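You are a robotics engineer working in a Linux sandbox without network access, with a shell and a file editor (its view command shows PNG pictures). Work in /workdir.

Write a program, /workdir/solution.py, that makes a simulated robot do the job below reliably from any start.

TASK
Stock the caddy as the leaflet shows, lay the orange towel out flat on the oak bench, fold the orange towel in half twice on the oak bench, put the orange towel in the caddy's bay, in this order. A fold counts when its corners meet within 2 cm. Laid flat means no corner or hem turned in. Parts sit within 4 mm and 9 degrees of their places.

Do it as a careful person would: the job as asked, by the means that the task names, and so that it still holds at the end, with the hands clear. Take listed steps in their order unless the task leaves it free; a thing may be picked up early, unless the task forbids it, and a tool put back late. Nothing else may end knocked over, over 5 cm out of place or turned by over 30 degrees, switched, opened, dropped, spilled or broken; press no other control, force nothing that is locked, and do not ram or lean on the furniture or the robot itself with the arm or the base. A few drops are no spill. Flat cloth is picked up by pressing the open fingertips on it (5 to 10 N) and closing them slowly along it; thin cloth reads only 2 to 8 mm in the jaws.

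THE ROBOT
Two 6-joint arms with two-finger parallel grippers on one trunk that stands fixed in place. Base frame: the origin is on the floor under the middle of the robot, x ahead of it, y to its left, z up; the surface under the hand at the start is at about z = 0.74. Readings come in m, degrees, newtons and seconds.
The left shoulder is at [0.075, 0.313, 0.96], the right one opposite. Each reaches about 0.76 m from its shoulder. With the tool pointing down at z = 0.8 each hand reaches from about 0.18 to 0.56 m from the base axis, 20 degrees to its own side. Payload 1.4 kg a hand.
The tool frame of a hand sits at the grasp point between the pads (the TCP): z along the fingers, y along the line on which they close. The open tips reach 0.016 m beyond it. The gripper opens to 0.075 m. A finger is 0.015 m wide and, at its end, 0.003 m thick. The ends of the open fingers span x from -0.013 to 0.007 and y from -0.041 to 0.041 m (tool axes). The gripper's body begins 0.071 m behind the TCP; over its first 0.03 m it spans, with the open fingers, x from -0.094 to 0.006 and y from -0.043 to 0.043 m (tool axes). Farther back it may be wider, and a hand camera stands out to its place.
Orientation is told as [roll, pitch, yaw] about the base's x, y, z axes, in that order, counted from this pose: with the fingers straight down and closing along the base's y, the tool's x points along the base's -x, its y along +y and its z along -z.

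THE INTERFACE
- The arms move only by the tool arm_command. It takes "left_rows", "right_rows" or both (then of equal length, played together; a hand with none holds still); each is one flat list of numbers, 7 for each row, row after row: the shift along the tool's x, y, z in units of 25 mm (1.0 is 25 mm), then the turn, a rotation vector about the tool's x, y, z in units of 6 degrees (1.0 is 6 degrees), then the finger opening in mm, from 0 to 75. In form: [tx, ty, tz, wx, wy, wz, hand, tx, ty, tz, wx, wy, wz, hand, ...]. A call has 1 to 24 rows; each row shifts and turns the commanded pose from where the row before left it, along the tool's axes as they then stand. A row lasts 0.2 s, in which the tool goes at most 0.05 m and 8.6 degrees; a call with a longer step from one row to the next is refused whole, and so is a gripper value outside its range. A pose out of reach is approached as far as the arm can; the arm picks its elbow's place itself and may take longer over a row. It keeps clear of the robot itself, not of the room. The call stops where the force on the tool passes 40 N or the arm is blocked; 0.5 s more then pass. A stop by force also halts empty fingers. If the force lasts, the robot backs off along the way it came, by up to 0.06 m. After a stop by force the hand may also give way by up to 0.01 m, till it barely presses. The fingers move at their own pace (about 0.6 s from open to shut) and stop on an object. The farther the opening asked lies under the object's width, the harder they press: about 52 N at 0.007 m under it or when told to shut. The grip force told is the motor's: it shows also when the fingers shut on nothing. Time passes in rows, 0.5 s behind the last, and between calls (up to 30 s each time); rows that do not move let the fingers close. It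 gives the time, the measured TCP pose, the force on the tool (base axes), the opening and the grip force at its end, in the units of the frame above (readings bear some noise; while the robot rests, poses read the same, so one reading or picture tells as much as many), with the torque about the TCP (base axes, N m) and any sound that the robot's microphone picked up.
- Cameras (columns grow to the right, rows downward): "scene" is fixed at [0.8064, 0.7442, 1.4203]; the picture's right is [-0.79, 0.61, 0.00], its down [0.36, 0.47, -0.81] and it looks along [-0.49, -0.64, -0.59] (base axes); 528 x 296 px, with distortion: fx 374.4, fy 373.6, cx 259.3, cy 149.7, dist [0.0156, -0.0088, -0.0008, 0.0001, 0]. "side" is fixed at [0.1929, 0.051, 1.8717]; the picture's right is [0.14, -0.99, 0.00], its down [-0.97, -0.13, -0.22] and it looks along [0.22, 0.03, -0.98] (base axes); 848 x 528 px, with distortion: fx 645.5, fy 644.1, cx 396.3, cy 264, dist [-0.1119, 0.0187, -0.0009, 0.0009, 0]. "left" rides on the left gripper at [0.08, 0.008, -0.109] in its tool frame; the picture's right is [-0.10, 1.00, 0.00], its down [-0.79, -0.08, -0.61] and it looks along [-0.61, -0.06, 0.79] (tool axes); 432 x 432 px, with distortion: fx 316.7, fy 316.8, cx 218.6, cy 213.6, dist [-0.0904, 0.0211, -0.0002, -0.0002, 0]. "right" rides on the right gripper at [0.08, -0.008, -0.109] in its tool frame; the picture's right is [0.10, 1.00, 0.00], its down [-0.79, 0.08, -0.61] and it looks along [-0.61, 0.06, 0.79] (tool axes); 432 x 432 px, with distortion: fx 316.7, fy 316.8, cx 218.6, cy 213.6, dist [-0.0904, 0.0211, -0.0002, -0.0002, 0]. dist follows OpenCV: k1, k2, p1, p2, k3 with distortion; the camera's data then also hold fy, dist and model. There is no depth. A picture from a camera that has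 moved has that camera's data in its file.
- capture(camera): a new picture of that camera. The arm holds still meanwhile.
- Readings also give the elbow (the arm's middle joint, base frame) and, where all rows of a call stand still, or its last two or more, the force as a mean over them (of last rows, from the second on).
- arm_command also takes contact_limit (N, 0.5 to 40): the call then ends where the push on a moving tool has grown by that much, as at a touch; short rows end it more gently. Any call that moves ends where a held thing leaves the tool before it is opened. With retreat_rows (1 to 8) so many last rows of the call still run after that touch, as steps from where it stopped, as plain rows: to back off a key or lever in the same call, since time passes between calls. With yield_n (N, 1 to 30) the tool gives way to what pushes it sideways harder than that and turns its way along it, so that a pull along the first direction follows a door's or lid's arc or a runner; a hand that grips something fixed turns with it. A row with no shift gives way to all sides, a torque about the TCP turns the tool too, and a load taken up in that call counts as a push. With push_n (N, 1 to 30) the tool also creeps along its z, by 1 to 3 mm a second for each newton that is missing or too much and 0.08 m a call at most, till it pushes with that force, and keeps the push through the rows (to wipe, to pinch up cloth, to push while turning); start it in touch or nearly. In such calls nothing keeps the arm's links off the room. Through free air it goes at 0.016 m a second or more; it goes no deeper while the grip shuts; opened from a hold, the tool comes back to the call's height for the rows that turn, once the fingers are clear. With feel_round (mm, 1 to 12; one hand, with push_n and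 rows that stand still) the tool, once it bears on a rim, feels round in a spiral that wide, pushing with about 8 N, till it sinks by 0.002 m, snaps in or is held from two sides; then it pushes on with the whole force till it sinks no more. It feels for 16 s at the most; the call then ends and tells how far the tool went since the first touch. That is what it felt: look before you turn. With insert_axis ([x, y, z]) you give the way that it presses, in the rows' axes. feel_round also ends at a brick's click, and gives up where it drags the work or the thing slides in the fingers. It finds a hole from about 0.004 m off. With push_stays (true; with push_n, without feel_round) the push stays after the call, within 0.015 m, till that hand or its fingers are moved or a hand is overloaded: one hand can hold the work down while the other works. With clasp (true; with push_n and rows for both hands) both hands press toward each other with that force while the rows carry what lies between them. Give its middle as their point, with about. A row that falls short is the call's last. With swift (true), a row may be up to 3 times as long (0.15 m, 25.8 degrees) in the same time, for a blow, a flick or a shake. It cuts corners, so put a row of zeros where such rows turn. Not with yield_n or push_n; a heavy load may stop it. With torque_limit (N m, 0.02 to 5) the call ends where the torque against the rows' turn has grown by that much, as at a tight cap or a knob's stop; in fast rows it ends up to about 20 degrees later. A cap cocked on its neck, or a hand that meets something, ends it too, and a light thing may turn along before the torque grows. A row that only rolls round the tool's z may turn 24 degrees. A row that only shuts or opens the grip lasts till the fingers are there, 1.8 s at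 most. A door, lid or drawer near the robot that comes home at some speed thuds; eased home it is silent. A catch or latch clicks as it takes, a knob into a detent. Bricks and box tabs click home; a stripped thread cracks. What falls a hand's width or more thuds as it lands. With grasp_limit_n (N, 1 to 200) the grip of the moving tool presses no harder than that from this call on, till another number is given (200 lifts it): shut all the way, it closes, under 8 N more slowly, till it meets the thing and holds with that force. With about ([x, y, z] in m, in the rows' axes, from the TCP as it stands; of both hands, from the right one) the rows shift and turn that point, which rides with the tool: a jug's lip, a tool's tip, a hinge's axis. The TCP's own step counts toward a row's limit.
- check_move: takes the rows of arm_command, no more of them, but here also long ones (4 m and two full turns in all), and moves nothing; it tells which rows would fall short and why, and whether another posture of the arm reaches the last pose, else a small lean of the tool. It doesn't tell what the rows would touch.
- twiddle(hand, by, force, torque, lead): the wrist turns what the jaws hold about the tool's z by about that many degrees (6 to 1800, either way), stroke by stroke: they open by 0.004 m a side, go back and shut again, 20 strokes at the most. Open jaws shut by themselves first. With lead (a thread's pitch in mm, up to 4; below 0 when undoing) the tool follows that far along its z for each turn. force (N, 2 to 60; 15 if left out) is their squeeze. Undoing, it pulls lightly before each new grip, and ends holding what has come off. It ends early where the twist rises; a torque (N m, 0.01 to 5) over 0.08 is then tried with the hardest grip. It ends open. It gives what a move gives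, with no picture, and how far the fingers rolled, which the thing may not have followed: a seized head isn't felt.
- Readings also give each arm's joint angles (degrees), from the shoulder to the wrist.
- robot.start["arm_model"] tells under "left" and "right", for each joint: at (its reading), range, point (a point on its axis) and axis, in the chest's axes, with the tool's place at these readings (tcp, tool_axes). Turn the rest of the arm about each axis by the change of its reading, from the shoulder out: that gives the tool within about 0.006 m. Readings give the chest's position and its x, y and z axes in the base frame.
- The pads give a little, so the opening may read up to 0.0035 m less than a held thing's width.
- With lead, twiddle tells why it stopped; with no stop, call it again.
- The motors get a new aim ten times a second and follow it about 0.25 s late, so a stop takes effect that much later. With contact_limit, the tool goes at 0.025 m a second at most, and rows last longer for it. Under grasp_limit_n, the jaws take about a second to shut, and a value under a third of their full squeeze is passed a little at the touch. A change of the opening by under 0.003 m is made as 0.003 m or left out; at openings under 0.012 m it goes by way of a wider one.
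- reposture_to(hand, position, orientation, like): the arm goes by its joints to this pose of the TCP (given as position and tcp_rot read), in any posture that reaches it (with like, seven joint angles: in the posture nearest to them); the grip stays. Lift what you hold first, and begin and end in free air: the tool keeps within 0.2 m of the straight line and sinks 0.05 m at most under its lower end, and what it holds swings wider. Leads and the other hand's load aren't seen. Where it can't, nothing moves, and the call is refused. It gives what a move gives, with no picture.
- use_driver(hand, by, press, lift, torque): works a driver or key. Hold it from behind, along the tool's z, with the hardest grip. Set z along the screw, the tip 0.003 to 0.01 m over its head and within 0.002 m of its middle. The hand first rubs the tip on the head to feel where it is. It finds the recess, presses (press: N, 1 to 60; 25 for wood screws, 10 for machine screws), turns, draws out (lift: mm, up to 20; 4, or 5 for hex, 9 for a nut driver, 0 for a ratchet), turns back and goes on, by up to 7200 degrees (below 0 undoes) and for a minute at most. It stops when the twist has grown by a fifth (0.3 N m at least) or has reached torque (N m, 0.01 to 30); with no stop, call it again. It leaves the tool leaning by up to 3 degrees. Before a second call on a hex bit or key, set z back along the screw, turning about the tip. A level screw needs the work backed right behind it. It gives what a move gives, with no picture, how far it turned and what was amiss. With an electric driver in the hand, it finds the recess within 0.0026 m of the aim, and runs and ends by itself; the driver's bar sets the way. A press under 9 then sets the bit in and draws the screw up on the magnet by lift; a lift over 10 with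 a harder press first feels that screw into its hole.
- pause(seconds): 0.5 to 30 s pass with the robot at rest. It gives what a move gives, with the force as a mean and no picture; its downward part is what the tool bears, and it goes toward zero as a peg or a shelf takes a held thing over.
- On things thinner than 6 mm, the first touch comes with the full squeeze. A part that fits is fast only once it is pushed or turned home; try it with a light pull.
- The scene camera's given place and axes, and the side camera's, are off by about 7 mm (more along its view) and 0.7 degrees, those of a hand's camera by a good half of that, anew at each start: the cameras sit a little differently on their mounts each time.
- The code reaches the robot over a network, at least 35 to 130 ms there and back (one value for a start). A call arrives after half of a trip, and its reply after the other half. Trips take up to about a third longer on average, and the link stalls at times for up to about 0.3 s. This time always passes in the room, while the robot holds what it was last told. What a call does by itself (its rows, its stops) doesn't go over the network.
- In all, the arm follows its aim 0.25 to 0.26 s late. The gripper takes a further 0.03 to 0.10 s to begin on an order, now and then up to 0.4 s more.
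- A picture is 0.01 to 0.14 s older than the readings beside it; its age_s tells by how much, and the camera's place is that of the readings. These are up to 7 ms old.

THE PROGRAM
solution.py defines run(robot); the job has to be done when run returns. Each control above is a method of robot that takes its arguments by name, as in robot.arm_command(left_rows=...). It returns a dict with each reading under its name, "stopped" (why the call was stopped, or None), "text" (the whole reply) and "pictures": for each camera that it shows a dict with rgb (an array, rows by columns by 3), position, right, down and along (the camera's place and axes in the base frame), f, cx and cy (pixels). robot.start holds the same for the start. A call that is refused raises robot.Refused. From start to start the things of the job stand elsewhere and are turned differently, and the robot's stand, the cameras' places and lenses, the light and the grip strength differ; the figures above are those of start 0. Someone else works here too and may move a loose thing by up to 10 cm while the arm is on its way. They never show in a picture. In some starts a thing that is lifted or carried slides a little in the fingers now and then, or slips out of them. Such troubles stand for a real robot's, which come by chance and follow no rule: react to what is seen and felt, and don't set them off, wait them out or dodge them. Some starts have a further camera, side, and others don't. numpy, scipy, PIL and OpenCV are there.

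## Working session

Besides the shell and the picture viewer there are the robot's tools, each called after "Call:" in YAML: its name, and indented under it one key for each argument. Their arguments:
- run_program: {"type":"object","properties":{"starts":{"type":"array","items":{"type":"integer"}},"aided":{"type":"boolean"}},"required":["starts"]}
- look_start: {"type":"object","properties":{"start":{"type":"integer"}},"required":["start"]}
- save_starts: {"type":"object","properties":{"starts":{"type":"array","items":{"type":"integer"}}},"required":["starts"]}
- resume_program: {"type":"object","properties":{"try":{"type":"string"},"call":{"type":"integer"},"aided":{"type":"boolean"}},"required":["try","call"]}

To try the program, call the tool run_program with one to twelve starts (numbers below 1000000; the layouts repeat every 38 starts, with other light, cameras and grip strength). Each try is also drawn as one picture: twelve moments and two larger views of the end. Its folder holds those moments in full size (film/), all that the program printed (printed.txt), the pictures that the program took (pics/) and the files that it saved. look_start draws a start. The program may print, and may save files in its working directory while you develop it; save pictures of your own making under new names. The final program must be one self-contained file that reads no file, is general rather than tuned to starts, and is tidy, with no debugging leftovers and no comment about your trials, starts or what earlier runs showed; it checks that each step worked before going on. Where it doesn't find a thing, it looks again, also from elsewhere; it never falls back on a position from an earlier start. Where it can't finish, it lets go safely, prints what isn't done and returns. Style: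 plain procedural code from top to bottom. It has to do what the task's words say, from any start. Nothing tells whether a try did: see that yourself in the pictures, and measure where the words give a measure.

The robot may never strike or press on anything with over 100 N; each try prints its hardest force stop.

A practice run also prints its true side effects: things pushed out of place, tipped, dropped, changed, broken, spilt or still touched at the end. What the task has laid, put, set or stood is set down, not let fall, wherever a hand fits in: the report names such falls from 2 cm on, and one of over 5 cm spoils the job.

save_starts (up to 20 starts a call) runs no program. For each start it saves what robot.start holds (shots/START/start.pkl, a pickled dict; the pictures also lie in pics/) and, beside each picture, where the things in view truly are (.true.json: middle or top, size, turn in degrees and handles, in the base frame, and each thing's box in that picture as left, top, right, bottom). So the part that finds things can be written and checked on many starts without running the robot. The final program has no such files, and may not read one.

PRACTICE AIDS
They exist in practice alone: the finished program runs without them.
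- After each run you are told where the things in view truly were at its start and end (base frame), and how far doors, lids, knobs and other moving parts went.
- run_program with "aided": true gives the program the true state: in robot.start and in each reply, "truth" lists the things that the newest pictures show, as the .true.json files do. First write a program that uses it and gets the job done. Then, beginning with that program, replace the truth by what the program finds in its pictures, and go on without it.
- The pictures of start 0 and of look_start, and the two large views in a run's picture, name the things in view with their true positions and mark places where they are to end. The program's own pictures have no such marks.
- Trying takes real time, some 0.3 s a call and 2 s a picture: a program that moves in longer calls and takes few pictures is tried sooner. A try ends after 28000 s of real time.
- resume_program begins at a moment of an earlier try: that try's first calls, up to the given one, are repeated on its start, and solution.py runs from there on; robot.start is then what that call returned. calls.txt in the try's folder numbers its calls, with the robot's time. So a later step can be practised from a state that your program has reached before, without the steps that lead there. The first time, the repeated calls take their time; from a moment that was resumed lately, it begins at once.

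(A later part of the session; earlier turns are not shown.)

View /workdir/v/a.png

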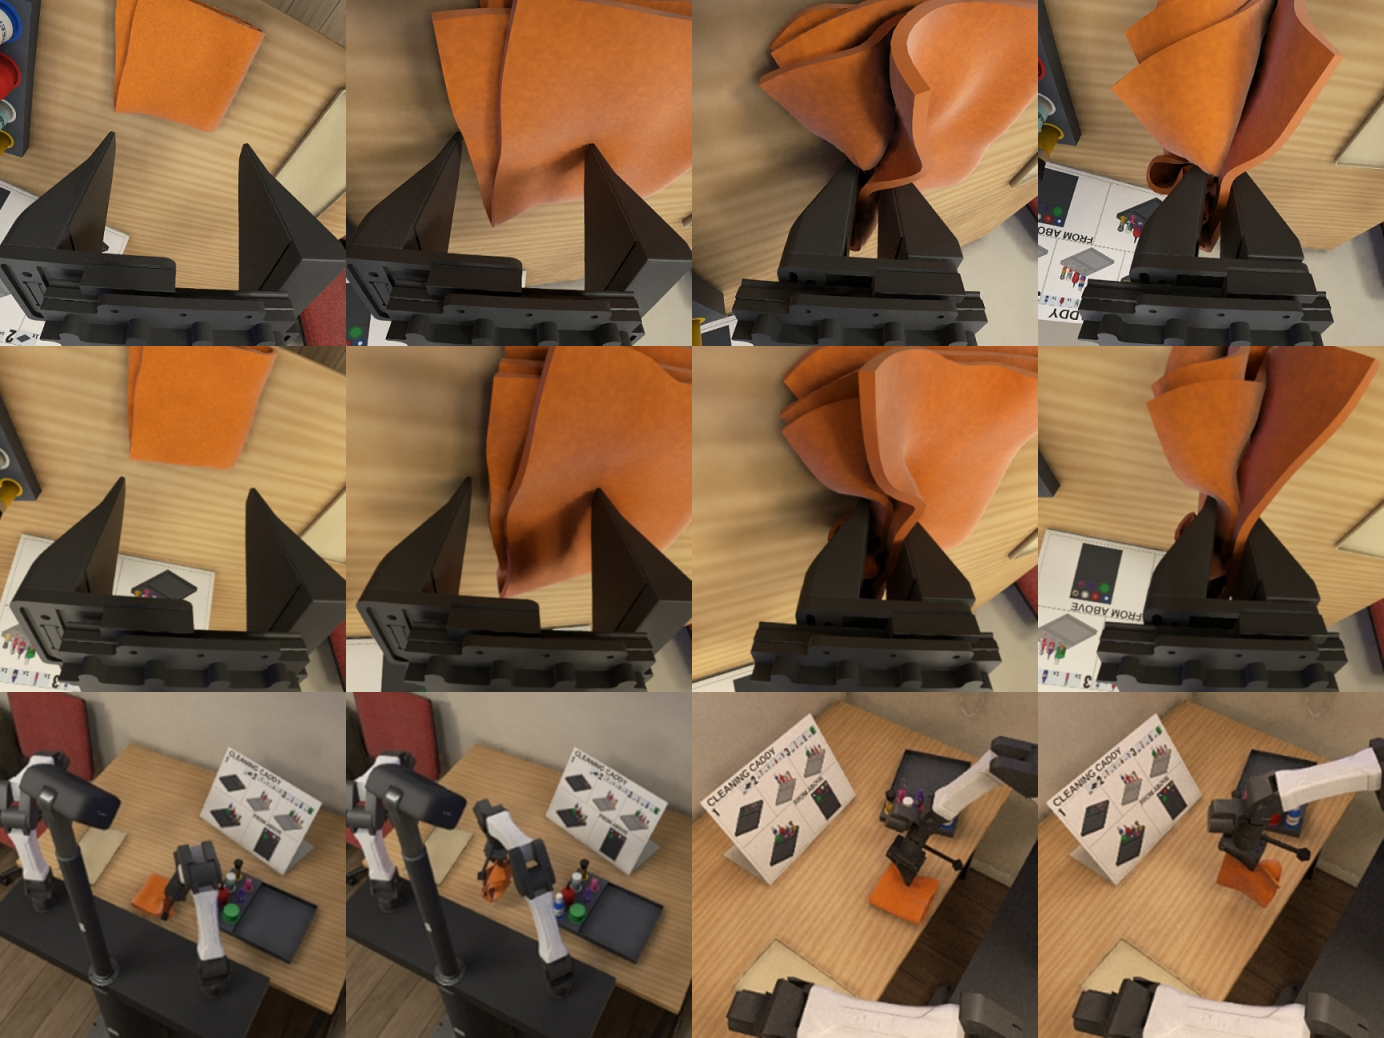

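```bash
cd /workdir; ls; wc -l src/*.py; cat src/job.py; cat src/dev.py
```

```text
D.pkl
__pycache__
ba.py
dv.py
exp.py
exp_collect.py
exp_rep.py
exp_t1.py
exp_t2.py
exp_t3.py
exp_t4.py
leaf.pkl
lib.py
lib2.py
mk.sh
mkres.sh
mont.py
pics
prof.py
runs
sh.sh
shots
solution.py
src
src_033
src_034
st.sh
start0
sw.sh
t1.py
t10.py
t11.py
t12.py
t13.py
t14.py
t15.py
t16.py
t17.py
t18.py
t19.py
t2.py
t20.py
t21.py
t22.py
t23.py
t24.py
t25.py
t26.py
t27.py
t28.py
t29.py
t3.py
t30.py
t31.py
t32.py
t33.py
t34.py
t35.py
t36.py
t37.py
t38.py
t39.py
t4.py
t40.py
t41.py
t42.py
t43.py
t44.py
t45.py
t46.py
t47.py
t48.py
t49.py
t5.py
t50.py
t51.py
t52.py
t53.py
t54.py
t55.py
t56.py
t57.py
t58.py
t59.py
t6.py
t60.py
t61.py
t62.py
t63.py
t7.py
t8.py
t9.py
towel_v1.py
towel_v2.py
towel_v3.py
towel_v4.py
tt.py
v
    81 src/bench.py
   175 src/cal.py
    43 src/cam.py
    75 src/dev.py
    56 src/devmore.py
    63 src/devmotion.py
   116 src/job.py
    96 src/kin.py
   349 src/move.py
    54 src/see.py
   231 src/see2.py
   414 src/stock.py
   202 src/survey.py
   833 src/towel.py
  2788 total


# ---------------------------------------------------------------- the job

def see_caddy():
    """Finds the caddy anew."""
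    park("left")
    for turn, tilt in ((0, 10), (45, 10)):
        view = look_at("right", np.mean([hole_of(name) for name in SUPPLIES], axis=0), turn, tilt, 0.3)
        seen = view and spot(view, "caddy")
        log('caddy', truth_of(seen) if seen else None)  #dev
        if seen:
            record(view, seen, 0.008)
            return True
    return look_for("caddy")


def see_layers(layers):
    return see_towel(BENCH_Z + layers * PLY / 1.5)


def fold_twice(cloth):
    """Folds the flat towel. Gives it as it is then seen, or None if a fold doesn't come right."""
    for fold, before, after, layers in ((fold_once, is_flat, is_strip, 1), (fold_again, is_strip, is_packet, 2)):
        for misses in range(4):
            cloth = see_layers(2 * layers if fold(cloth, misses) else layers)
            if not cloth or not before(cloth):
                break
        mark('fold%d' % layers)  #dev
        if not cloth or not after(cloth):
            return None
    return cloth


def stow_towel(cloth):
    """Puts the folded towel into the bay. False if it doesn't then lie there folded."""
    for attempt in range(5):
        see_caddy()
        if not attempt and hem_options(cloth)[0][0][0] < 2:
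            shove(cloth)
        elif stow(cloth):
            cloth = see_stowed()
            snap('end', ('scene',))  #dev
            if cloth and is_stowed(cloth):
                return True
        cloth = see_layers(4)
        if not cloth or not is_packet(cloth) or gap_to_box(state["things"]["caddy"], CADDY_HALF, CADDY_TOP, cloth["outline"]).min() < 0:
            break
    return False


def do_job(undone):
    """Does the steps in their order, and strikes each from the list when it is seen to be done."""
    if not survey():
        return
    log('survey', layout(), {n: truth_of(t) for n, t in state['things'].items() if n in PROFILES or n == 'caddy'}, state.get('front'))  #dev
    for name in SUPPLIES:
        state['busy'] = name  #dev
        if not (stock(name) or not any(holding(hand) for hand in OTHER) and stock(name)):
            return
        log('STOCK', name, True, true_miss(name))  #dev
        del undone[0]
    mark('stocked')  #dev
    set_grip(OTHER, 0.075, grasp_limit_n=200)
    see_caddy()
    middle, ahead = make_room()
    mark('room')  #dev
    for attempt in range(4):
        undone[:] = TOWEL_STEPS
        cloth = lay_flat(middle, ahead, ahead if attempt else None)
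        mark('laid')  #dev
        if not cloth:
            break
        del undone[0]
        cloth = fold_twice(cloth)
        if cloth:
            del undone[0]
            cloth = experiment(cloth)  #dev
            if stow_towel(cloth):
                del undone[0]
                break
        log('ROUND', undone)  #dev
    log('ROUND', undone or None)  #dev
    if "tray home" in state and not (see_tray() and slide_tray(state["tray home"])):
        undone.append("slide the tray back")


def let_go_safely():
    """Sets down what the hands still hold, and takes them away."""
    for hand in OTHER:
        if holding(hand):
            put_aside(hand)
        if holding(hand):
            lower(hand, level_at(foot_now(hand)))
            let_go(hand, UP)
    pinching = [hand for hand in OTHER if not state["held"][hand] and state["grip"][hand] == 0]
    if pinching:
        put_down(pinching)
    for hand in OTHER:
        park(hand)


TOWEL_STEPS = ["lay the towel flat", "fold the towel twice", "put the towel in the bay"]


def run(robot):
    undone = ["stock the %s supply" % name for name in SUPPLIES] + TOWEL_STEPS
    begin(robot)
    for part in (lambda: do_job(undone), let_go_safely):
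        try:
            part()
        except Exception as error:
            log(traceback.format_exc())  #dev
            if isinstance(error, TimeoutError): return  #dev
            print("stopped:", repr(error))
    print("not done: " + ", ".join(undone) if undone else "done")


import pickle, time, traceback
LOG = []
NM = dict(blue='blue screen spray', red='red air blower', white='white swab tube', yellow='yellow key brush', green='green gel tub', purple='purple lube bottle', pink='pink keycap puller', caddy='grey cleaning caddy', towel='orange towel', tray='beige supplies tray')
TRUTH = {}
np.set_printoptions(suppress=True, legacy='1.25', linewidth=300)
def log(*a):
    with open('log.txt', 'a') as f: print('%d' % state.get('reply', {}).get('time', 0), '#%d' % len(LOG), *a, file=f)
def extra():
    return ' | '.join(l[:260] for l in state['reply']['text'].split('\n') if not l.startswith(('left_', 'right_', 'time', 'chest', 'left joint', 'right joint', 'stopped')) and l.strip() and 'truth' not in l[:20])
def keep(view, reply):
    for t in reply.get('truth') or []:
        o = TRUTH.get(t['name'])
        if o and 'centre' in t and 'centre' in o and np.linalg.norm(np.subtract(t['centre'], o['centre'])) > 0.008 and t['name'] != NM.get(state.get('busy')):
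            log('MOVED', t['name'], o['centre'], t['centre'], t.get('tilt'))
        TRUTH[t['name']] = t
    LOG.append(dict({k: view[k] for k in ('K', 'dist', 't', 'R', 'hand', 'joints', 'opening', 'tool')}, png=cv2.imencode('.png', view['rgb'])[1], truth=reply.get('truth'),
                    held=state['held'][view['hand']], things={n: {k: v for k, v in t.items()} for n, t in state['things'].items()}, unknowns=dict(state['unknowns'])))
def truth_of(t):
    T = TRUTH.get(NM[t['name']])
    o = 'm%.2f n%d ' % (t['match'], len(t['edges'][0])) if 'match' in t else ''
    if not T: return o + str(np.round(t['at'], 3))
    c = t['at'] + (t['axes'][:, 2] * HEIGHTS[t['name']] / 2 if t['name'] in HEIGHTS else -0.014 * UP)
    return o + 'err' + str(np.round((c - T['centre']) * 1000, 1)) + ' tilt %s' % T.get('tilt')
def true_miss(name):
    T, C = TRUTH.get(NM[name]), TRUTH.get(NM['caddy'])
    if not T or not C: return ''
    h = np.array(C['centre']) + rot(UP * np.radians(C['yaw'])) @ [RINGS[name][0], RINGS[name][1], 0.014 + HEIGHTS[name] / 2]
    return 'miss' + str(np.round((T['centre'] - h) * 1000, 1)) + ' tilt %s' % T.get('tilt')
def save():
    pickle.dump(dict(log=LOG, snaps=SNAPS, cloths=CLOTHS, state={k: v for k, v in state.items() if k not in ('robot', 'reply')}), open('log.pkl', 'wb'))
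def mark(name):
    state['reply'] = state['robot'].arm_command(left_rows=STILL + [state['grip']['left']])
    log('MARK', name, state['reply']['time'])
    pickle.dump({k: v for k, v in state.items() if k not in ('robot',)} | dict(reply={k: v for k, v in state['reply'].items() if k != 'pictures'}), open(name + '.pkl', 'wb'))
LAYOUTS = {0: [0.407, -0.29], 1: [0.46, -0.345], 2: [0.507, -0.415], 3: [0.332, -0.326], 4: [0.535, -0.339], 5: [0.473, -0.293], 6: [0.451, -0.374], 7: [0.446, -0.377], 8: [0.414, -0.446], 9: [0.554, -0.425], 10: [0.499, -0.39], 11: [0.321, -0.293], 12: [0.472, -0.315], 13: [0.524, -0.368], 14: [0.444, -0.334], 15: [0.419, -0.312], 16: [0.461, -0.405], 17: [0.462, -0.335], 18: [0.511, -0.36], 19: [0.46, -0.437], 20: [0.478, -0.295], 21: [0.419, -0.318], 22: [0.439, -0.261], 23: [0.428, -0.438], 24: [0.416, -0.301], 25: [0.391, -0.383], 26: [0.465, -0.442], 27: [0.451, -0.306], 28: [0.369, -0.373], 29: [0.449, -0.355], 30: [0.365, -0.455], 31: [0.466, -0.382], 32: [0.475, -0.305], 33: [0.497, -0.355], 34: [0.469, -0.28], 35: [0.455, -0.198], 36: [0.455, -0.452], 37: [0.543, -0.425]}
def layout():
    c = state['things']['caddy']['at'][:2]
    return min(LAYOUTS, key=lambda i: np.linalg.norm(c - LAYOUTS[i]))
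def snap(tag, cams=('side', 'scene')):
    if tag == 'seen' and state['reply']['time'] > CAP: raise TimeoutError('cap')
    for c in cams:
        r = state['robot'].capture(camera=c)
        for t in r.get('truth') or []: TRUTH[t['name']] = t
        SNAPS.append((tag, c, cv2.imencode('.png', r['pictures'][c]['rgb'])[1]))
    T = TRUTH.get(NM['towel'])
    if T: log('TOWEL', tag, (np.array(T['own_corners']) * 1000).round().astype(int).tolist(), T['lies_open'], T['top_z'], {k: v for k, v in T.items() if k not in ('name', 'centre', 'corners', 'own_corners', 'lies_open', 'top_z', 'box')} or '')
SNAPS = []; CLOTHS = []; CAP = 1750; VAR = dict(near=0.078, lean=32, bench=None)
def experiment(cloth):
    for k, test in enumerate(('bench', 'shove', 'bench', None)):
        v = (layout() + (k + 1) // 2) % 4
        VAR.update(near=(0.078, 0.04)[v % 2], lean=(32, 0)[v // 2], bench=None)
        if test is None or state['reply']['time'] > CAP - 250:
            break
        tight = hem_options(cloth)[0][0][0] < 2
        if tight or (test == 'shove' and layout() % 3 == 0 and cloth['middle'][1] < 0):
            log('TEST shove'); shove(cloth)
        elif test == 'bench':
            log('TEST bench', VAR['near'], VAR['lean']); VAR['bench'] = np.array([*box_of(cloth).mean(0)[:2], BENCH_Z]); stow(cloth); VAR['bench'] = None
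        else:
            continue
        cloth = see_layers(4); is_packet(cloth)
        if cloth['area'] > 0.33 * SIDE ** 2: break
    log('TEST real', VAR['near'], VAR['lean'])
    return cloth
job = run
def run(robot):
    t0 = time.time()
    try:
        job(robot)
    except Exception:
        log(traceback.format_exc()); print('CRASH')
    log('END real', round(time.time() - t0), 'cpu', round(time.process_time()))
    save()
```

```bash
cd /workdir; sed -n 1,430p src/towel.py
```

```text
# ---------------------------------------------------------------- seeing the towel

SIDE = 0.31
FINE = 0.002
CLOTH_Z = BENCH_Z + 0.003


def dark_lines(view):
    """How much darker each pixel is than what lies to both sides of it, as at a crease or a loose edge."""
    shade = np.log(cv2.GaussianBlur(view["colour"][..., :2].sum(-1), (0, 0), 1.0) + 20)
    return cv2.morphologyEx(shade, cv2.MORPH_BLACKHAT, cv2.getStructuringElement(cv2.MORPH_ELLIPSE, (11, 11)))


def cloth_map(views, middle, z=CLOTH_Z):
    """The towel as seen from above on a fine grid: how deep inside it each cell lies, its creases, and its outline, anticlockwise.

    A view that is at odds with the others is left out."""
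    span = np.arange(-0.32, 0.32, FINE)
    points = np.stack(np.broadcast_arrays(middle[0] + span[:, None], middle[1] + span[None, :], z), -1)
    layers = np.array([[sample(image, pixels) for image in (view["clear"], colour_mask(view, "orange"), dark_lines(view))] for view in views for pixels in [project(view, points)]])
    clear, orange, dark = np.moveaxis(layers * (layers[:, :1] > 0.99), 1, 0)
    odds = (clear * np.abs(orange - orange.sum(0) / np.maximum(clear.sum(0), 1))).sum((1, 2)) * FINE ** 2
    log('odds', odds.round(4))  #dev
    clear, orange, dark = (layer[odds < 0.003 + 1.6 * np.median(odds)] for layer in (clear, orange, dark))
    origin, seen, share = points[0, 0], clear.sum(0), orange.sum(0) / np.maximum(clear.sum(0), 1)
    labels, count = ndimage.label(ndimage.binary_closing(ndimage.binary_opening(share > 0.5, iterations=2), iterations=2))
    if not count or np.bincount(labels.ravel())[1:].max() * FINE ** 2 < 0.004:
        return None
    mask = ndimage.binary_erosion(ndimage.binary_fill_holes(labels == 1 + np.argmax(np.bincount(labels.ravel())[1:])))
    cells = max(cv2.findContours(mask.T.astype(np.uint8), cv2.RETR_EXTERNAL, cv2.CHAIN_APPROX_NONE)[0], key=len)[::-1, 0]
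    ring = ndimage.gaussian_filter1d(cells * FINE, 1.0, axis=0, mode="wrap")
    run = np.concatenate([[0], np.cumsum(np.linalg.norm(np.roll(ring, -1, 0) - ring, axis=1))])
    outline = np.column_stack([np.interp(np.arange(0, run[-1], FINE), run[:-1], ring[:, k], period=run[-1]) for k in (0, 1)])
    return {"origin": origin, "creases": (dark > 0.06).sum(0) >= 2, "outline": origin + np.pad(outline, ((0, 0), (0, 1))), "area": mask.sum() * FINE ** 2,
            "depth": FINE * (ndimage.distance_transform_edt(mask) - ndimage.distance_transform_edt(~mask)).astype(np.float32),
            "middle": origin + np.append(np.argwhere(mask).mean(0) * FINE, 0), "unseen": int((ndimage.binary_dilation(mask, iterations=3) & ~mask & (seen == 0)).sum())}


def depth_in(cloth, points):
    """How far inside the towel's outline the points lie."""
    return sample(cloth["depth"] + 1, (np.asarray(points) - cloth["origin"])[..., 1::-1] / FINE) - 1


def corners_of(cloth, reach=0.026):
    """The sharp corners of the outline: place, angle, and the ways along the two edges."""
    outline, k = cloth["outline"], round(reach / FINE)
    after, before = np.roll(outline, -k, 0) - outline, np.roll(outline, k, 0) - outline
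    angle = np.degrees(np.arctan2(np.cross(after, before)[:, 2], (after * before).sum(1))) % 360
    sharpest = np.nonzero((angle == ndimage.minimum_filter1d(angle, 2 * k + 1, mode="wrap")) & (angle < 135))[0]
    return [{"at": outline[i] - 0.002 * unit(after[i] + before[i]), "angle": angle[i], "index": i} for i in sharpest]


def whole_hems(cloth):
    """The stretches of the outline that are straight, as long as a side and end in corners: how far each is from that, and its ends, anticlockwise."""
    corners, hems = corners_of(cloth), []
    for a in corners:
        for b in corners:
            chord = b["at"] - a["at"]
            if abs(np.linalg.norm(chord) - SIDE) < 0.025 and max(a["angle"], b["angle"]) < 122:
                between = np.roll(cloth["outline"], -a["index"], 0)[:(b["index"] - a["index"]) % len(cloth["outline"])]
                bend = np.abs((between - a["at"]) @ cross(UP, unit(chord))).max()
                if bend < 0.025:
                    hems.append((150 * abs(np.linalg.norm(chord) - SIDE + 0.005) + 80 * bend + 0.04 * (abs(a["angle"] - 95) + abs(b["angle"] - 95)), a["at"], b["at"]))
    return hems


def box_of(cloth):
    """The four corners, anticlockwise, of the straight sides that best fit the outline."""
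    outline = cloth["outline"]
    box = np.pad(cv2.boxPoints(cv2.minAreaRect((outline[:, :2] * 1000).astype(np.float32))) / 1000.0, ((0, 0), (0, 1))) + outline[0, 2] * UP
    box = box[np.argsort([bearing(corner - box.mean(0)) for corner in box])]
    normals, offsets = [], []
    for a, b in zip(box, np.roll(box, -1, 0)):
        along, inward = ((outline - a) @ np.column_stack([unit(b - a), cross(UP, unit(b - a))])).T
        own = (np.abs(along / np.linalg.norm(b - a) - 0.5) < 0.4) & (inward < 0.3 * np.linalg.norm(box - np.roll(box, 1, 0), axis=1).min())
        slope, start = np.polyfit(along[own], inward[own], 1) if own.sum() > 5 else (0.0, 0.0)
        normals.append(cross(UP, unit(b - a)) - slope * unit(b - a))
        offsets.append(normals[-1] @ a + start)
    return np.array([np.linalg.solve([normals[k - 1], normals[k], UP], [offsets[k - 1], offsets[k], outline[0, 2]]) for k in range(4)])


def shows_as(cloth, least, most):
    """Whether the towel fills a box whose short and long sides lie between these lengths."""
    box = box_of(cloth)
    sides = np.linalg.norm(box - np.roll(box, 1, 0), axis=1).reshape(2, 2)
    sides = sides[:, np.argsort(sides.sum(0))]
    log('shape', np.round(box[:, :2], 3).tolist(), (sides.T * 1000).round().tolist(), depth_in(cloth, box).round(3), round(cloth['area'] / sides.mean(0).prod(), 3))  #dev
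    return (sides > least).all() and (sides < most).all() and cloth["area"] > 0.97 * sides.mean(0).prod() and depth_in(cloth, box).min() > -0.013


def creased(cloth, depth):
    """Whether a crease or a loose edge shows farther inside the outline than this."""
    log('creases', [int((cloth["creases"] & (cloth["depth"] > d)).sum()) for d in (0.008, 0.012, 0.016, 0.02, 0.03)])  #dev
    return (cloth["creases"] & (cloth["depth"] > depth)).sum() > 12


def is_flat(cloth):
    """Whether the towel shows as its whole square, with no corner or hem turned in."""
    return shows_as(cloth, SIDE - 0.017, SIDE + 0.016) and not creased(cloth, 0.01)


def note_towel(middle, way=heading(0), half=(SIDE / 2, SIDE / 2), height=0.05):
    state["things"]["towel"] = {"name": "towel", "at": np.array([*middle[:2], BENCH_Z]), "axes": rot(UP * math.radians(bearing(way))), "half": np.array(half), "top": BENCH_Z + height}


def see_towel(z=CLOTH_Z):
    """Both hands look down on the towel in turn. Where it isn't, they look over the bench for it."""
    for attempt in range(3):
        views, middle = [], state["things"].get("towel", {}).get("at")
        for hand in OTHER if middle is not None else ():
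            park(OTHER[hand])
            state["grip"][hand] = 75.0
            for shift, tilt in ((-0.08, -15), (0.05, -5)):
                views.append(look_at(hand, middle + [shift, 0, 0], -0.6 * bearing(middle - ARM_BASE[hand]), tilt, 0.38))
        park("right")
        cloth = cloth_map([view for view in views if view], middle, z) if any(views) else None
        if cloth:
            box = box_of(cloth)
            note_towel(box.mean(0), box[1] - box[0], np.linalg.norm(box[1:3] - box[:2], axis=1) / 2)
            CLOTHS.append(cloth); log('cloth', round(cloth['area'] / SIDE ** 2, 3), cloth['unseen'], cloth['middle'].round(3)); snap('seen', ('side',) * ('side' in state['robot'].start['pictures']) or ('scene',))  #dev
            if cloth["unseen"] < 10 or (attempt and np.linalg.norm(box.mean(0) - middle) < 0.03):
                return cloth
        else:
            park("left")
            note_heap(look_over(OUTLOOKS))
    return cloth


def edge_shift(view, start, end, outward):
    """How far outward of this line the view shows the towel's edge, or 0 if it doesn't show it."""
    steps = np.arange(-0.04, 0.04, 0.001)
    pixels = project(view, np.linspace(start, end, 16)[:, None] + steps[:, None] * outward)
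    clear, orange = sample(view["clear"], pixels) > 0.99, sample(colour_mask(view, "orange"), pixels) > 0.5
    inside, beyond = (ndimage.minimum_filter1d(clear & part, 7, axis=1) for part in (orange, ~orange))
    found = np.array([steps[4 + np.argmax(row)] + 0.0005 for row in inside[:, :-8] & beyond[:, 8:] if row.any()])
    agreeing = max((found[np.abs(found - shift) < 0.003] for shift in found), key=len, default=[])
    log('edge', len(found), len(agreeing), np.round(np.mean(agreeing), 4) if len(agreeing) else '')  #dev
    return float(np.mean(agreeing)) if len(agreeing) >= 4 else 0.0


# ---------------------------------------------------------------- handling cloth
# A hold is where the fingertips touch the cloth and how the hand is turned: x, y, z, yaw, tilt and lean.
# The tilt keeps both fingertips level; the lean raises the left one.

TIP = np.array([0.005, 0.0, 0.016])
RACK_ENDS = np.array([[x, y, -0.12] for x in (-0.094, 0.006) for y in (-0.1, 0.1)])
LOW_TILTS, HIGH_TILTS = range(-12, 43, 6), range(-11, 71, 9)
GOOD = 6.0
THINNEST = 0.0016
SIDES = {"left": 1, "right": -1}


def hold_pose(hold):
    R = rot(heading(hold[3]) * math.radians(hold[5])) @ tool_axes(hold[3], hold[4])
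    return hold[:3] - R @ TIP, R


def hold_now(hand):
    p, R = tool_now(hand)
    yaw, lean, back = Rotation.from_matrix(R @ TOOL_DOWN.T).as_euler("ZXY", degrees=True)
    return np.array([*(p + R @ TIP), yaw, -back, lean])


def shifted(hold, shift):
    return hold + np.pad(shift, (0, 3))


def above(hold, height):
    return shifted(hold, height * UP)


def lead(stations, step=0.02, **options):
    """Leads the hands together through the stations, each of which gives a hold for every hand."""
    stations = [{hand: hold_now(hand) for hand in stations[0]}] + list(stations)
    paths = {hand: [] for hand in stations[0]}
    for a, b in zip(stations, stations[1:]):
        count = max(steps_between(hold_pose(a[hand]), hold_pose(b[hand]), step) for hand in paths)
        for hand in paths:
            paths[hand] += [read_joints(hand, *hold_pose(hold)) for hold in np.linspace(a[hand], b[hand], count + 1)[1:]]
    return command(paths, **options)


def ease(hand, hold, opening=0.04):
    """The merit of a hold: the degrees that the joints have left there, or 1 for each 3 mm of clearance."""
    p, R = hold_pose(hold)
    reach, to_trunk = within_reach(hand, (p, R)), outside(*((p + RACK_ENDS @ R.T)[:, ::2] - [0.12, 0.87]).T).min()
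    return min(reach, min(clearance(hand, (p, R), opening, None, ("towel", "bench")), to_trunk) / 0.003 - 2, GOOD) if reach > -8 else reach


def best_of(candidates, merits):
    """The first of the candidates whose least merit is the highest, after that merit."""
    best = -math.inf, None
    for candidate in candidates:
        least = GOOD
        for merit in merits(candidate):
            least = min(least, merit)
            if least <= best[0] + 0.1:
                break
        else:
            best = least, candidate
        if best[0] >= GOOD:
            break
    return best


def hold_options(hand, places, tilt, tilts, opening=0.04):
    """Holds at these places, rows of cost, point, yaw and lean, with each tilt: their merits and the holds, the best first."""
    options = [(min(merit, 4 * merit) - cost - 0.04 * abs(hold[4] - tilt), hold) for cost, point, yaw, lean in places
               for hold in (np.array([*point, yaw, t, lean]) for t in tilts) for merit in [ease(hand, hold, opening)]]
    return sorted(options, key=lambda option: -option[0])[:40]


def best_station(options):
    """The holds, one from each hand's options, that suit best and keep the arms apart, after their merit."""
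    if len(options) == 1:
        return next((choices[0][0], {hand: choices[0][1]}) for hand, choices in options.items())
    left, right = ([(merit, hold, arm_balls(hand, read_joints(hand, *hold_pose(hold)))) for merit, hold in options[hand]] for hand in OTHER)
    merit, a, b = max(((min(a[0], b[0]) + 0.5 * max(a[0], b[0]) + 1000 * min(apart(a[2], b[2]) - 0.022, 0), a[1], b[1]) for a in left for b in right), key=lambda choice: choice[0])
    return merit / 1.5, {"left": a, "right": b}


def station(wishes, twists=(0, -12, 12, -28, 28), leans=(1.0, 0.6, 0.3, 0.0)):
    """The holds nearest to the wished ones that the hands can take, at the same points."""
    tilts = LOW_TILTS if min(wish[2] for wish in wishes.values()) < 0.8 else HIGH_TILTS
    merit, holds = best_station({hand: hold_options(hand, [(0.1 * abs(twist) + 0.08 * abs(lean - wish[5]), wish[:3], wish[3] + twist, lean)
                                                           for twist in twists for lean in {part * wish[5] for part in leans}], wish[4], tilts) for hand, wish in wishes.items()})
    log('station', round(merit, 1), {h[0]: np.round(v, 3).tolist() for h, v in holds.items()})  #dev
    return holds


def pinch_places(cloth, corner, yaw, opening, margin):
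    """For yaws about this one, the place nearest to the corner that has both open fingertips on the cloth."""
    span = np.arange(-0.08, 0.081, 0.002)
    points, places = corner + np.stack(np.meshgrid(span, span, [0.0]), -1).reshape(-1, 3), []
    for turn in range(-165, 166, 15):
        tips = [points + s * (opening / 2 + 0.002) * heading(yaw + turn + 90) + a * heading(yaw + turn) for s in (-1, 1) for a in (-0.002, 0.004)]
        far = np.linalg.norm(points - corner, axis=1) + (np.min([depth_in(cloth, tip) for tip in tips], axis=0) < margin)
        places.append((0.05 * abs(turn) + 150 * max(0.0, far.min() - 0.5 * opening - 1.5 * margin), points[np.argmin(far)], yaw + turn, 0.0))
    return places


def bear_on(hand, hold, force):
    """Lowers the fingers in small steps till they rest, and bears on them."""
    for _ in range(8):
        gap = hold_now(hand)[2] - hold[2]
        if gap < 0.001 or (nudge(hand, min(gap, 0.004))[2] > -0.0008 and gap < 0.003):
            break
    for push in (2.0, force):
        for _ in range(4):
            if press(hand, TIP, push)[2] > -0.0012:
                break
    log('pressed', hand, np.round((hold_now(hand) - hold) * [1000, 1000, 1000, 1, 1, 1], 1), state['reply'][hand + '_contact_force'], extra())  #dev


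def touch_down(hand, hold, opening, force):
    """Sets the open fingers on the cloth. False if something is in the way or the hand doesn't get there."""
    if clearance(hand, hold_pose(hold), opening, None, ("towel", "bench")) < 0:
        log('IN THE WAY', hand, hold.round(3))  #dev
        return False
    state["grip"][hand], hover = 1000 * opening, min(hold[2] - BENCH_Z, 0.007) + 0.007
    travel(hand, hold_pose(above(hold, hover + 0.022)), ("towel",))
    lead([{hand: above(hold, hover + 0.004)}], 0.008)
    settle(hand, hold_pose(above(hold, hover))[0], 0.0015)
    if np.linalg.norm((hold_now(hand) - above(hold, hover))[:3]) > 0.018:
        return False
    bear_on(hand, hold, force)
    return True


def rub(ways, force, opening=None):
    """Leads each hand through its holds while the fingertips bear down with this force."""
    paths = {hand: [read_joints(hand, *hold_pose(hold)) for hold in holds] for hand, holds in ways.items()}
    return command({hand: [q + give_of(hand, TIP, force, q) for q in path] for hand, path in paths.items()}, True, opening)


def closing_way(hold, way):
    """The level line along which the fingers close, pointing more or less that way."""
    return heading(hold[3] + 90) * np.sign(heading(hold[3] + 90) @ way)


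def closed_to(width, hold, opening, inward, scoop):
    """The hold once the fingers have closed to this width, the inner one standing still. The hand leans on, up to the scoop's angle, to keep the outer one down."""
    first = math.radians(abs(hold[5]))
    lean = min(math.asin(min(1.0, opening * math.sin(first) / max(width, 0.001))), max(first, math.radians(scoop)))
    shift = (opening * math.cos(first) - width * math.cos(lean)) / 2 * closing_way(hold, inward)
    return np.append(shifted(hold, shift)[:5], math.copysign(math.degrees(lean), hold[5]))


def scoop_for(hand, hold, opening, inward, most):
    """The most that the hand can lean over while its fingers close."""
    return next((scoop for scoop in range(most, 15, -8) if ease(hand, closed_to(0.014, hold, opening, inward, scoop), 0.025) > 0), 0)


def close_on(holds, opening, force, inward, most):
    """Closes the fingers slowly along the cloth; those on the inward side, if there is one, stay where they are."""
    for _ in range(3):
        ways, count = {}, int(max(width_now(hand) for hand in holds) / 0.004) + 1
        for hand, hold in holds.items():
            scoop = scoop_for(hand, hold, opening, inward, most)
            way = np.array([closed_to(width, hold, opening, inward, scoop) for width in np.linspace(width_now(hand), 0, count + 1)])
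            ways[hand] = hold_now(hand) + way[1:] - way[0]
        if not (rub(ways, force, 0.0) or set_grip(holds, 0.0)):
            break
        for hand in holds:
            state["grip"][hand] = 1000 * width_now(hand)
            press(hand, TIP, force)
    for hand in holds: log('closed', hand, np.round((hold_now(hand) - holds[hand]) * [1000, 1000, 1000, 1, 1, 1], 1), state['reply'][hand + '_contact_force'], width_now(hand), 'scoop', scoop, extra())  #dev


def has_cloth(hands, least):
    return all(width_now(hand) > least for hand in hands)


def release(ways, opening, stroke=0.0, onward=np.zeros(3), rise=0.0):
    """Opens the fingers bit by bit while the hands right themselves; of each pair only the one that is ahead along the hand's way moves.

    The other then rises by so much and strokes flat what they held, along that way and onward, and the hands go up."""
    holds = {hand: hold_now(hand) for hand in ways}
    ways = {hand: closing_way(holds[hand], way) for hand, way in ways.items()}
    stations = [{hand: shifted(hold, part * (opening - width_now(hand)) / 2 * ways[hand]) * [1, 1, 1, 1, 1, (1 - part) ** 2] for hand, hold in holds.items()}
                for part in np.linspace(0, 1, 9)[1:]]
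    lead(stations, touching=True, opening=opening)
    snap('opened', ('scene',))  #dev
    risen = {hand: above(hold, rise) for hand, hold in stations[-1].items()}
    stroked = {hand: shifted(hold, stroke * (unit(ways[hand] + onward) + 0.2 * UP)) for hand, hold in risen.items()}
    if stroke:
        lead([risen] * bool(rise) + [stroked], 0.006, touching=True)
    lead([{hand: above(hold, 0.025) for hand, hold in stroked.items()}, station({hand: above(hold, 0.06) for hand, hold in stations[-1].items()}, (0,))], 0.012)


def pinch(holds, opening, force, inward, least, scoop=0):
    """Presses the open fingers on the cloth, closes them along it and lifts a little. Lets go again if the jaws hold too little.

    Gives the holds with the fingers shut where the inner one stood, at the height at which each hand has felt the cloth."""
    if all(touch_down(hand, hold, opening, force) for hand, hold in holds.items()):
        for hand in holds: look(hand)  #dev
        felt = {hand: np.array([*(hold_now(hand) + np.pad(opening / 2 * closing_way(hold, inward), (0, 3)))[:2],
                                CLOTH_Z + np.clip(hold_now(hand)[2] - hold[2], -0.004, 0.003), *hold[3:]]) for hand, hold in holds.items()}
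        close_on(holds, opening, force, inward, scoop)
        if scoop: snap('scooped', ('scene',)); [look(hand) for hand in holds]  #dev
        lead([{hand: np.array([*hold_now(hand)[:2], hold[2] + 0.01, *hold[3:]]) for hand, hold in holds.items()}], 0.004)
        if has_cloth(holds, least):
            return felt
    log('PINCH FAILED', [width_now(hand) for hand in holds])  #dev
    release({hand: -inward for hand in holds}, opening)
    return None


def carry(stations, least, step=0.015):
    """Leads the hands through the stations with the cloth. False if they lose it or don't get there."""
    for _ in range(3):
        if not lead(stations, step, touching=True) or not has_cloth(stations[0], least):
            break
        away = [sum(np.linalg.norm((hold_now(hand) - hold)[:3]) for hand, hold in holds.items()) for holds in stations]
        stations = stations[min(int(np.argmin(away)) + 1, len(stations) - 1):]
    return has_cloth(stations[0], least) and all(np.linalg.norm((hold_now(hand) - hold)[:3]) < 0.04 for hand, hold in stations[-1].items())


def put_down(hands):
    """Lowers the hands, and what cloth they still hold, to the nearest free part of the bench, and lets go there."""
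    log('PUT DOWN', [width_now(hand) for hand in hands])  #dev
    here = {hand: hold_now(hand) for hand in hands}
    shifts = sorted((np.array([x, y, 0]) for x in np.arange(-0.2, 0.21, 0.02) for y in np.arange(-0.5, 0.51, 0.02)), key=np.linalg.norm)
    places = {hand: np.array([*hold[:2], CLOTH_Z + 0.025]) for hand, hold in here.items()}
    shift = next((shift for shift in shifts for points in [shift + list(places.values())]
                  if gaps(points, ("towel", "bench")).min() > 0.06 and points[:, 0].min() > max(state["front"] + 0.04, 0.27)), shifts[0])
    if any(width_now(hand) > THINNEST for hand in hands):
        carry([station({hand: shifted(hold, shift) for hand, hold in here.items()}),
               station({hand: np.array([*(places[hand] + shift), hold[3], 10, 0]) for hand, hold in here.items()})], -1)
    release({hand: np.zeros(3) for hand in hands}, 0.05)


# ---------------------------------------------------------------- making room

def patch_points(middle, ahead):
    span = np.linspace(-SIDE / 2, SIDE / 2, 11)
    return middle + np.array([[a, b] for a in span for b in span if max(abs(a), abs(b)) > SIDE / 2 - 0.001]) @ [ahead, cross(UP, ahead)]


def best_patch():
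    """The best patch of the bench for the spread towel: its merit, its middle and the way that its far hem faces."""
    def merits(patch):
        _, middle, ahead = patch
        yield GOOD - 25 * max(0.0, middle[1] - 0.08) - 40 * max(0.0, 0.035 - middle[1])
        for without, more, liked in ((("leaflet",), 0.0, 0.04), ((), 0.008, 0.024)):
            room = gaps(patch_points(middle, ahead), ("bench", "towel") + without).min() + more
            yield min(GOOD * room / liked, (room - 0.01) / 0.0005)
        for hand, side in (("right", -1), ("left", 1)):
            holds = [np.array([*(middle + (SIDE / 2 - 0.012) * ahead + side * (SIDE / 2 - inset) * cross(UP, ahead)), bearing(ahead) - side * yaw, tilt, 0])
                     for inset in (0.025, 0.055) for yaw, tilt in ((60, 18), (60, 30), (45, 24), (45, 30), (45, 36))]
            yield best_of(holds, lambda hold: [3 + ease(hand, hold)])[0]

    best = max(state["front"] + 0.018, 0.27)
    patches = [(abs(y - 0.05) + 0.006 * abs(turn) + 3 * abs(near - best), np.array([near + SIDE / 2 * (1 + math.sin(math.radians(abs(turn)))), y, CLOTH_Z]), heading(turn))
               for turn in (0, -6, 6, -12, 12) for near in best + np.arange(-0.035, 0.03, 0.007) if near > state["front"] + 0.008 for y in np.arange(-0.1, 0.2, 0.008)]
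    merit, (_, middle, ahead) = best_of(sorted(patches, key=lambda patch: patch[0]), merits)
    return merit, middle, ahead


def see_tray():
    """Finds the tray anew."""
    park("right")
    for distance in (0.33, 0.42):
        at = state["things"]["tray"]["at"]
        views = [view for turn in (-25, 25) for view in [look_at("left", at, turn, -5, distance)] if view]
        tray = views and find_tray(views, at)
        log('tray', tray and (tray['at'].round(3), round(bearing(tray['axes'][:, 0])), round(tray['score'], 2)), TRUTH.get(NM['tray'], {}).get('centre'), TRUTH.get(NM['tray'], {}).get('yaw'))  #dev
        if tray:
            state["things"]["tray"] = dict(tray, name="tray")
            return True
    return False


def slide_tray(goal):
    """The left hand takes the empty tray by the middle of a long wall and slides it to the goal."""
    for _ in range(3):
        tray = state["things"].pop("tray")
        shift, across = goal - tray["at"], tray["axes"][:, 1] * np.sign(tray["axes"][1, 1])
        wall = tray["at"] + (TRAY_HALF[1] - 0.003) * across + 0.007 * UP
        hold = best_of([np.array([*wall, bearing(across) - 90, tilt, 0]) for tilt in sorted(LOW_TILTS, key=abs)], lambda hold: (ease("left", hold), ease("left", shifted(hold, shift))))[1]
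        state["things"]["tray"], state["grip"]["left"] = tray, 40.0
        travel("left", hold_pose(above(hold, 0.04)))
        lead([{"left": above(hold, 0.004)}], 0.008)
        settle("left", hold_pose(hold)[0], 0.0015)
        set_grip(["left"], 0.0, grasp_limit_n=200)
        log('tray held', width_now('left'), state['reply']['left_contact_force']); look('left')  #dev
        lead([{"left": shifted(hold_now("left"), shift + 0.001 * UP)}], 0.008, touching=True)
        look('left')  #dev
```

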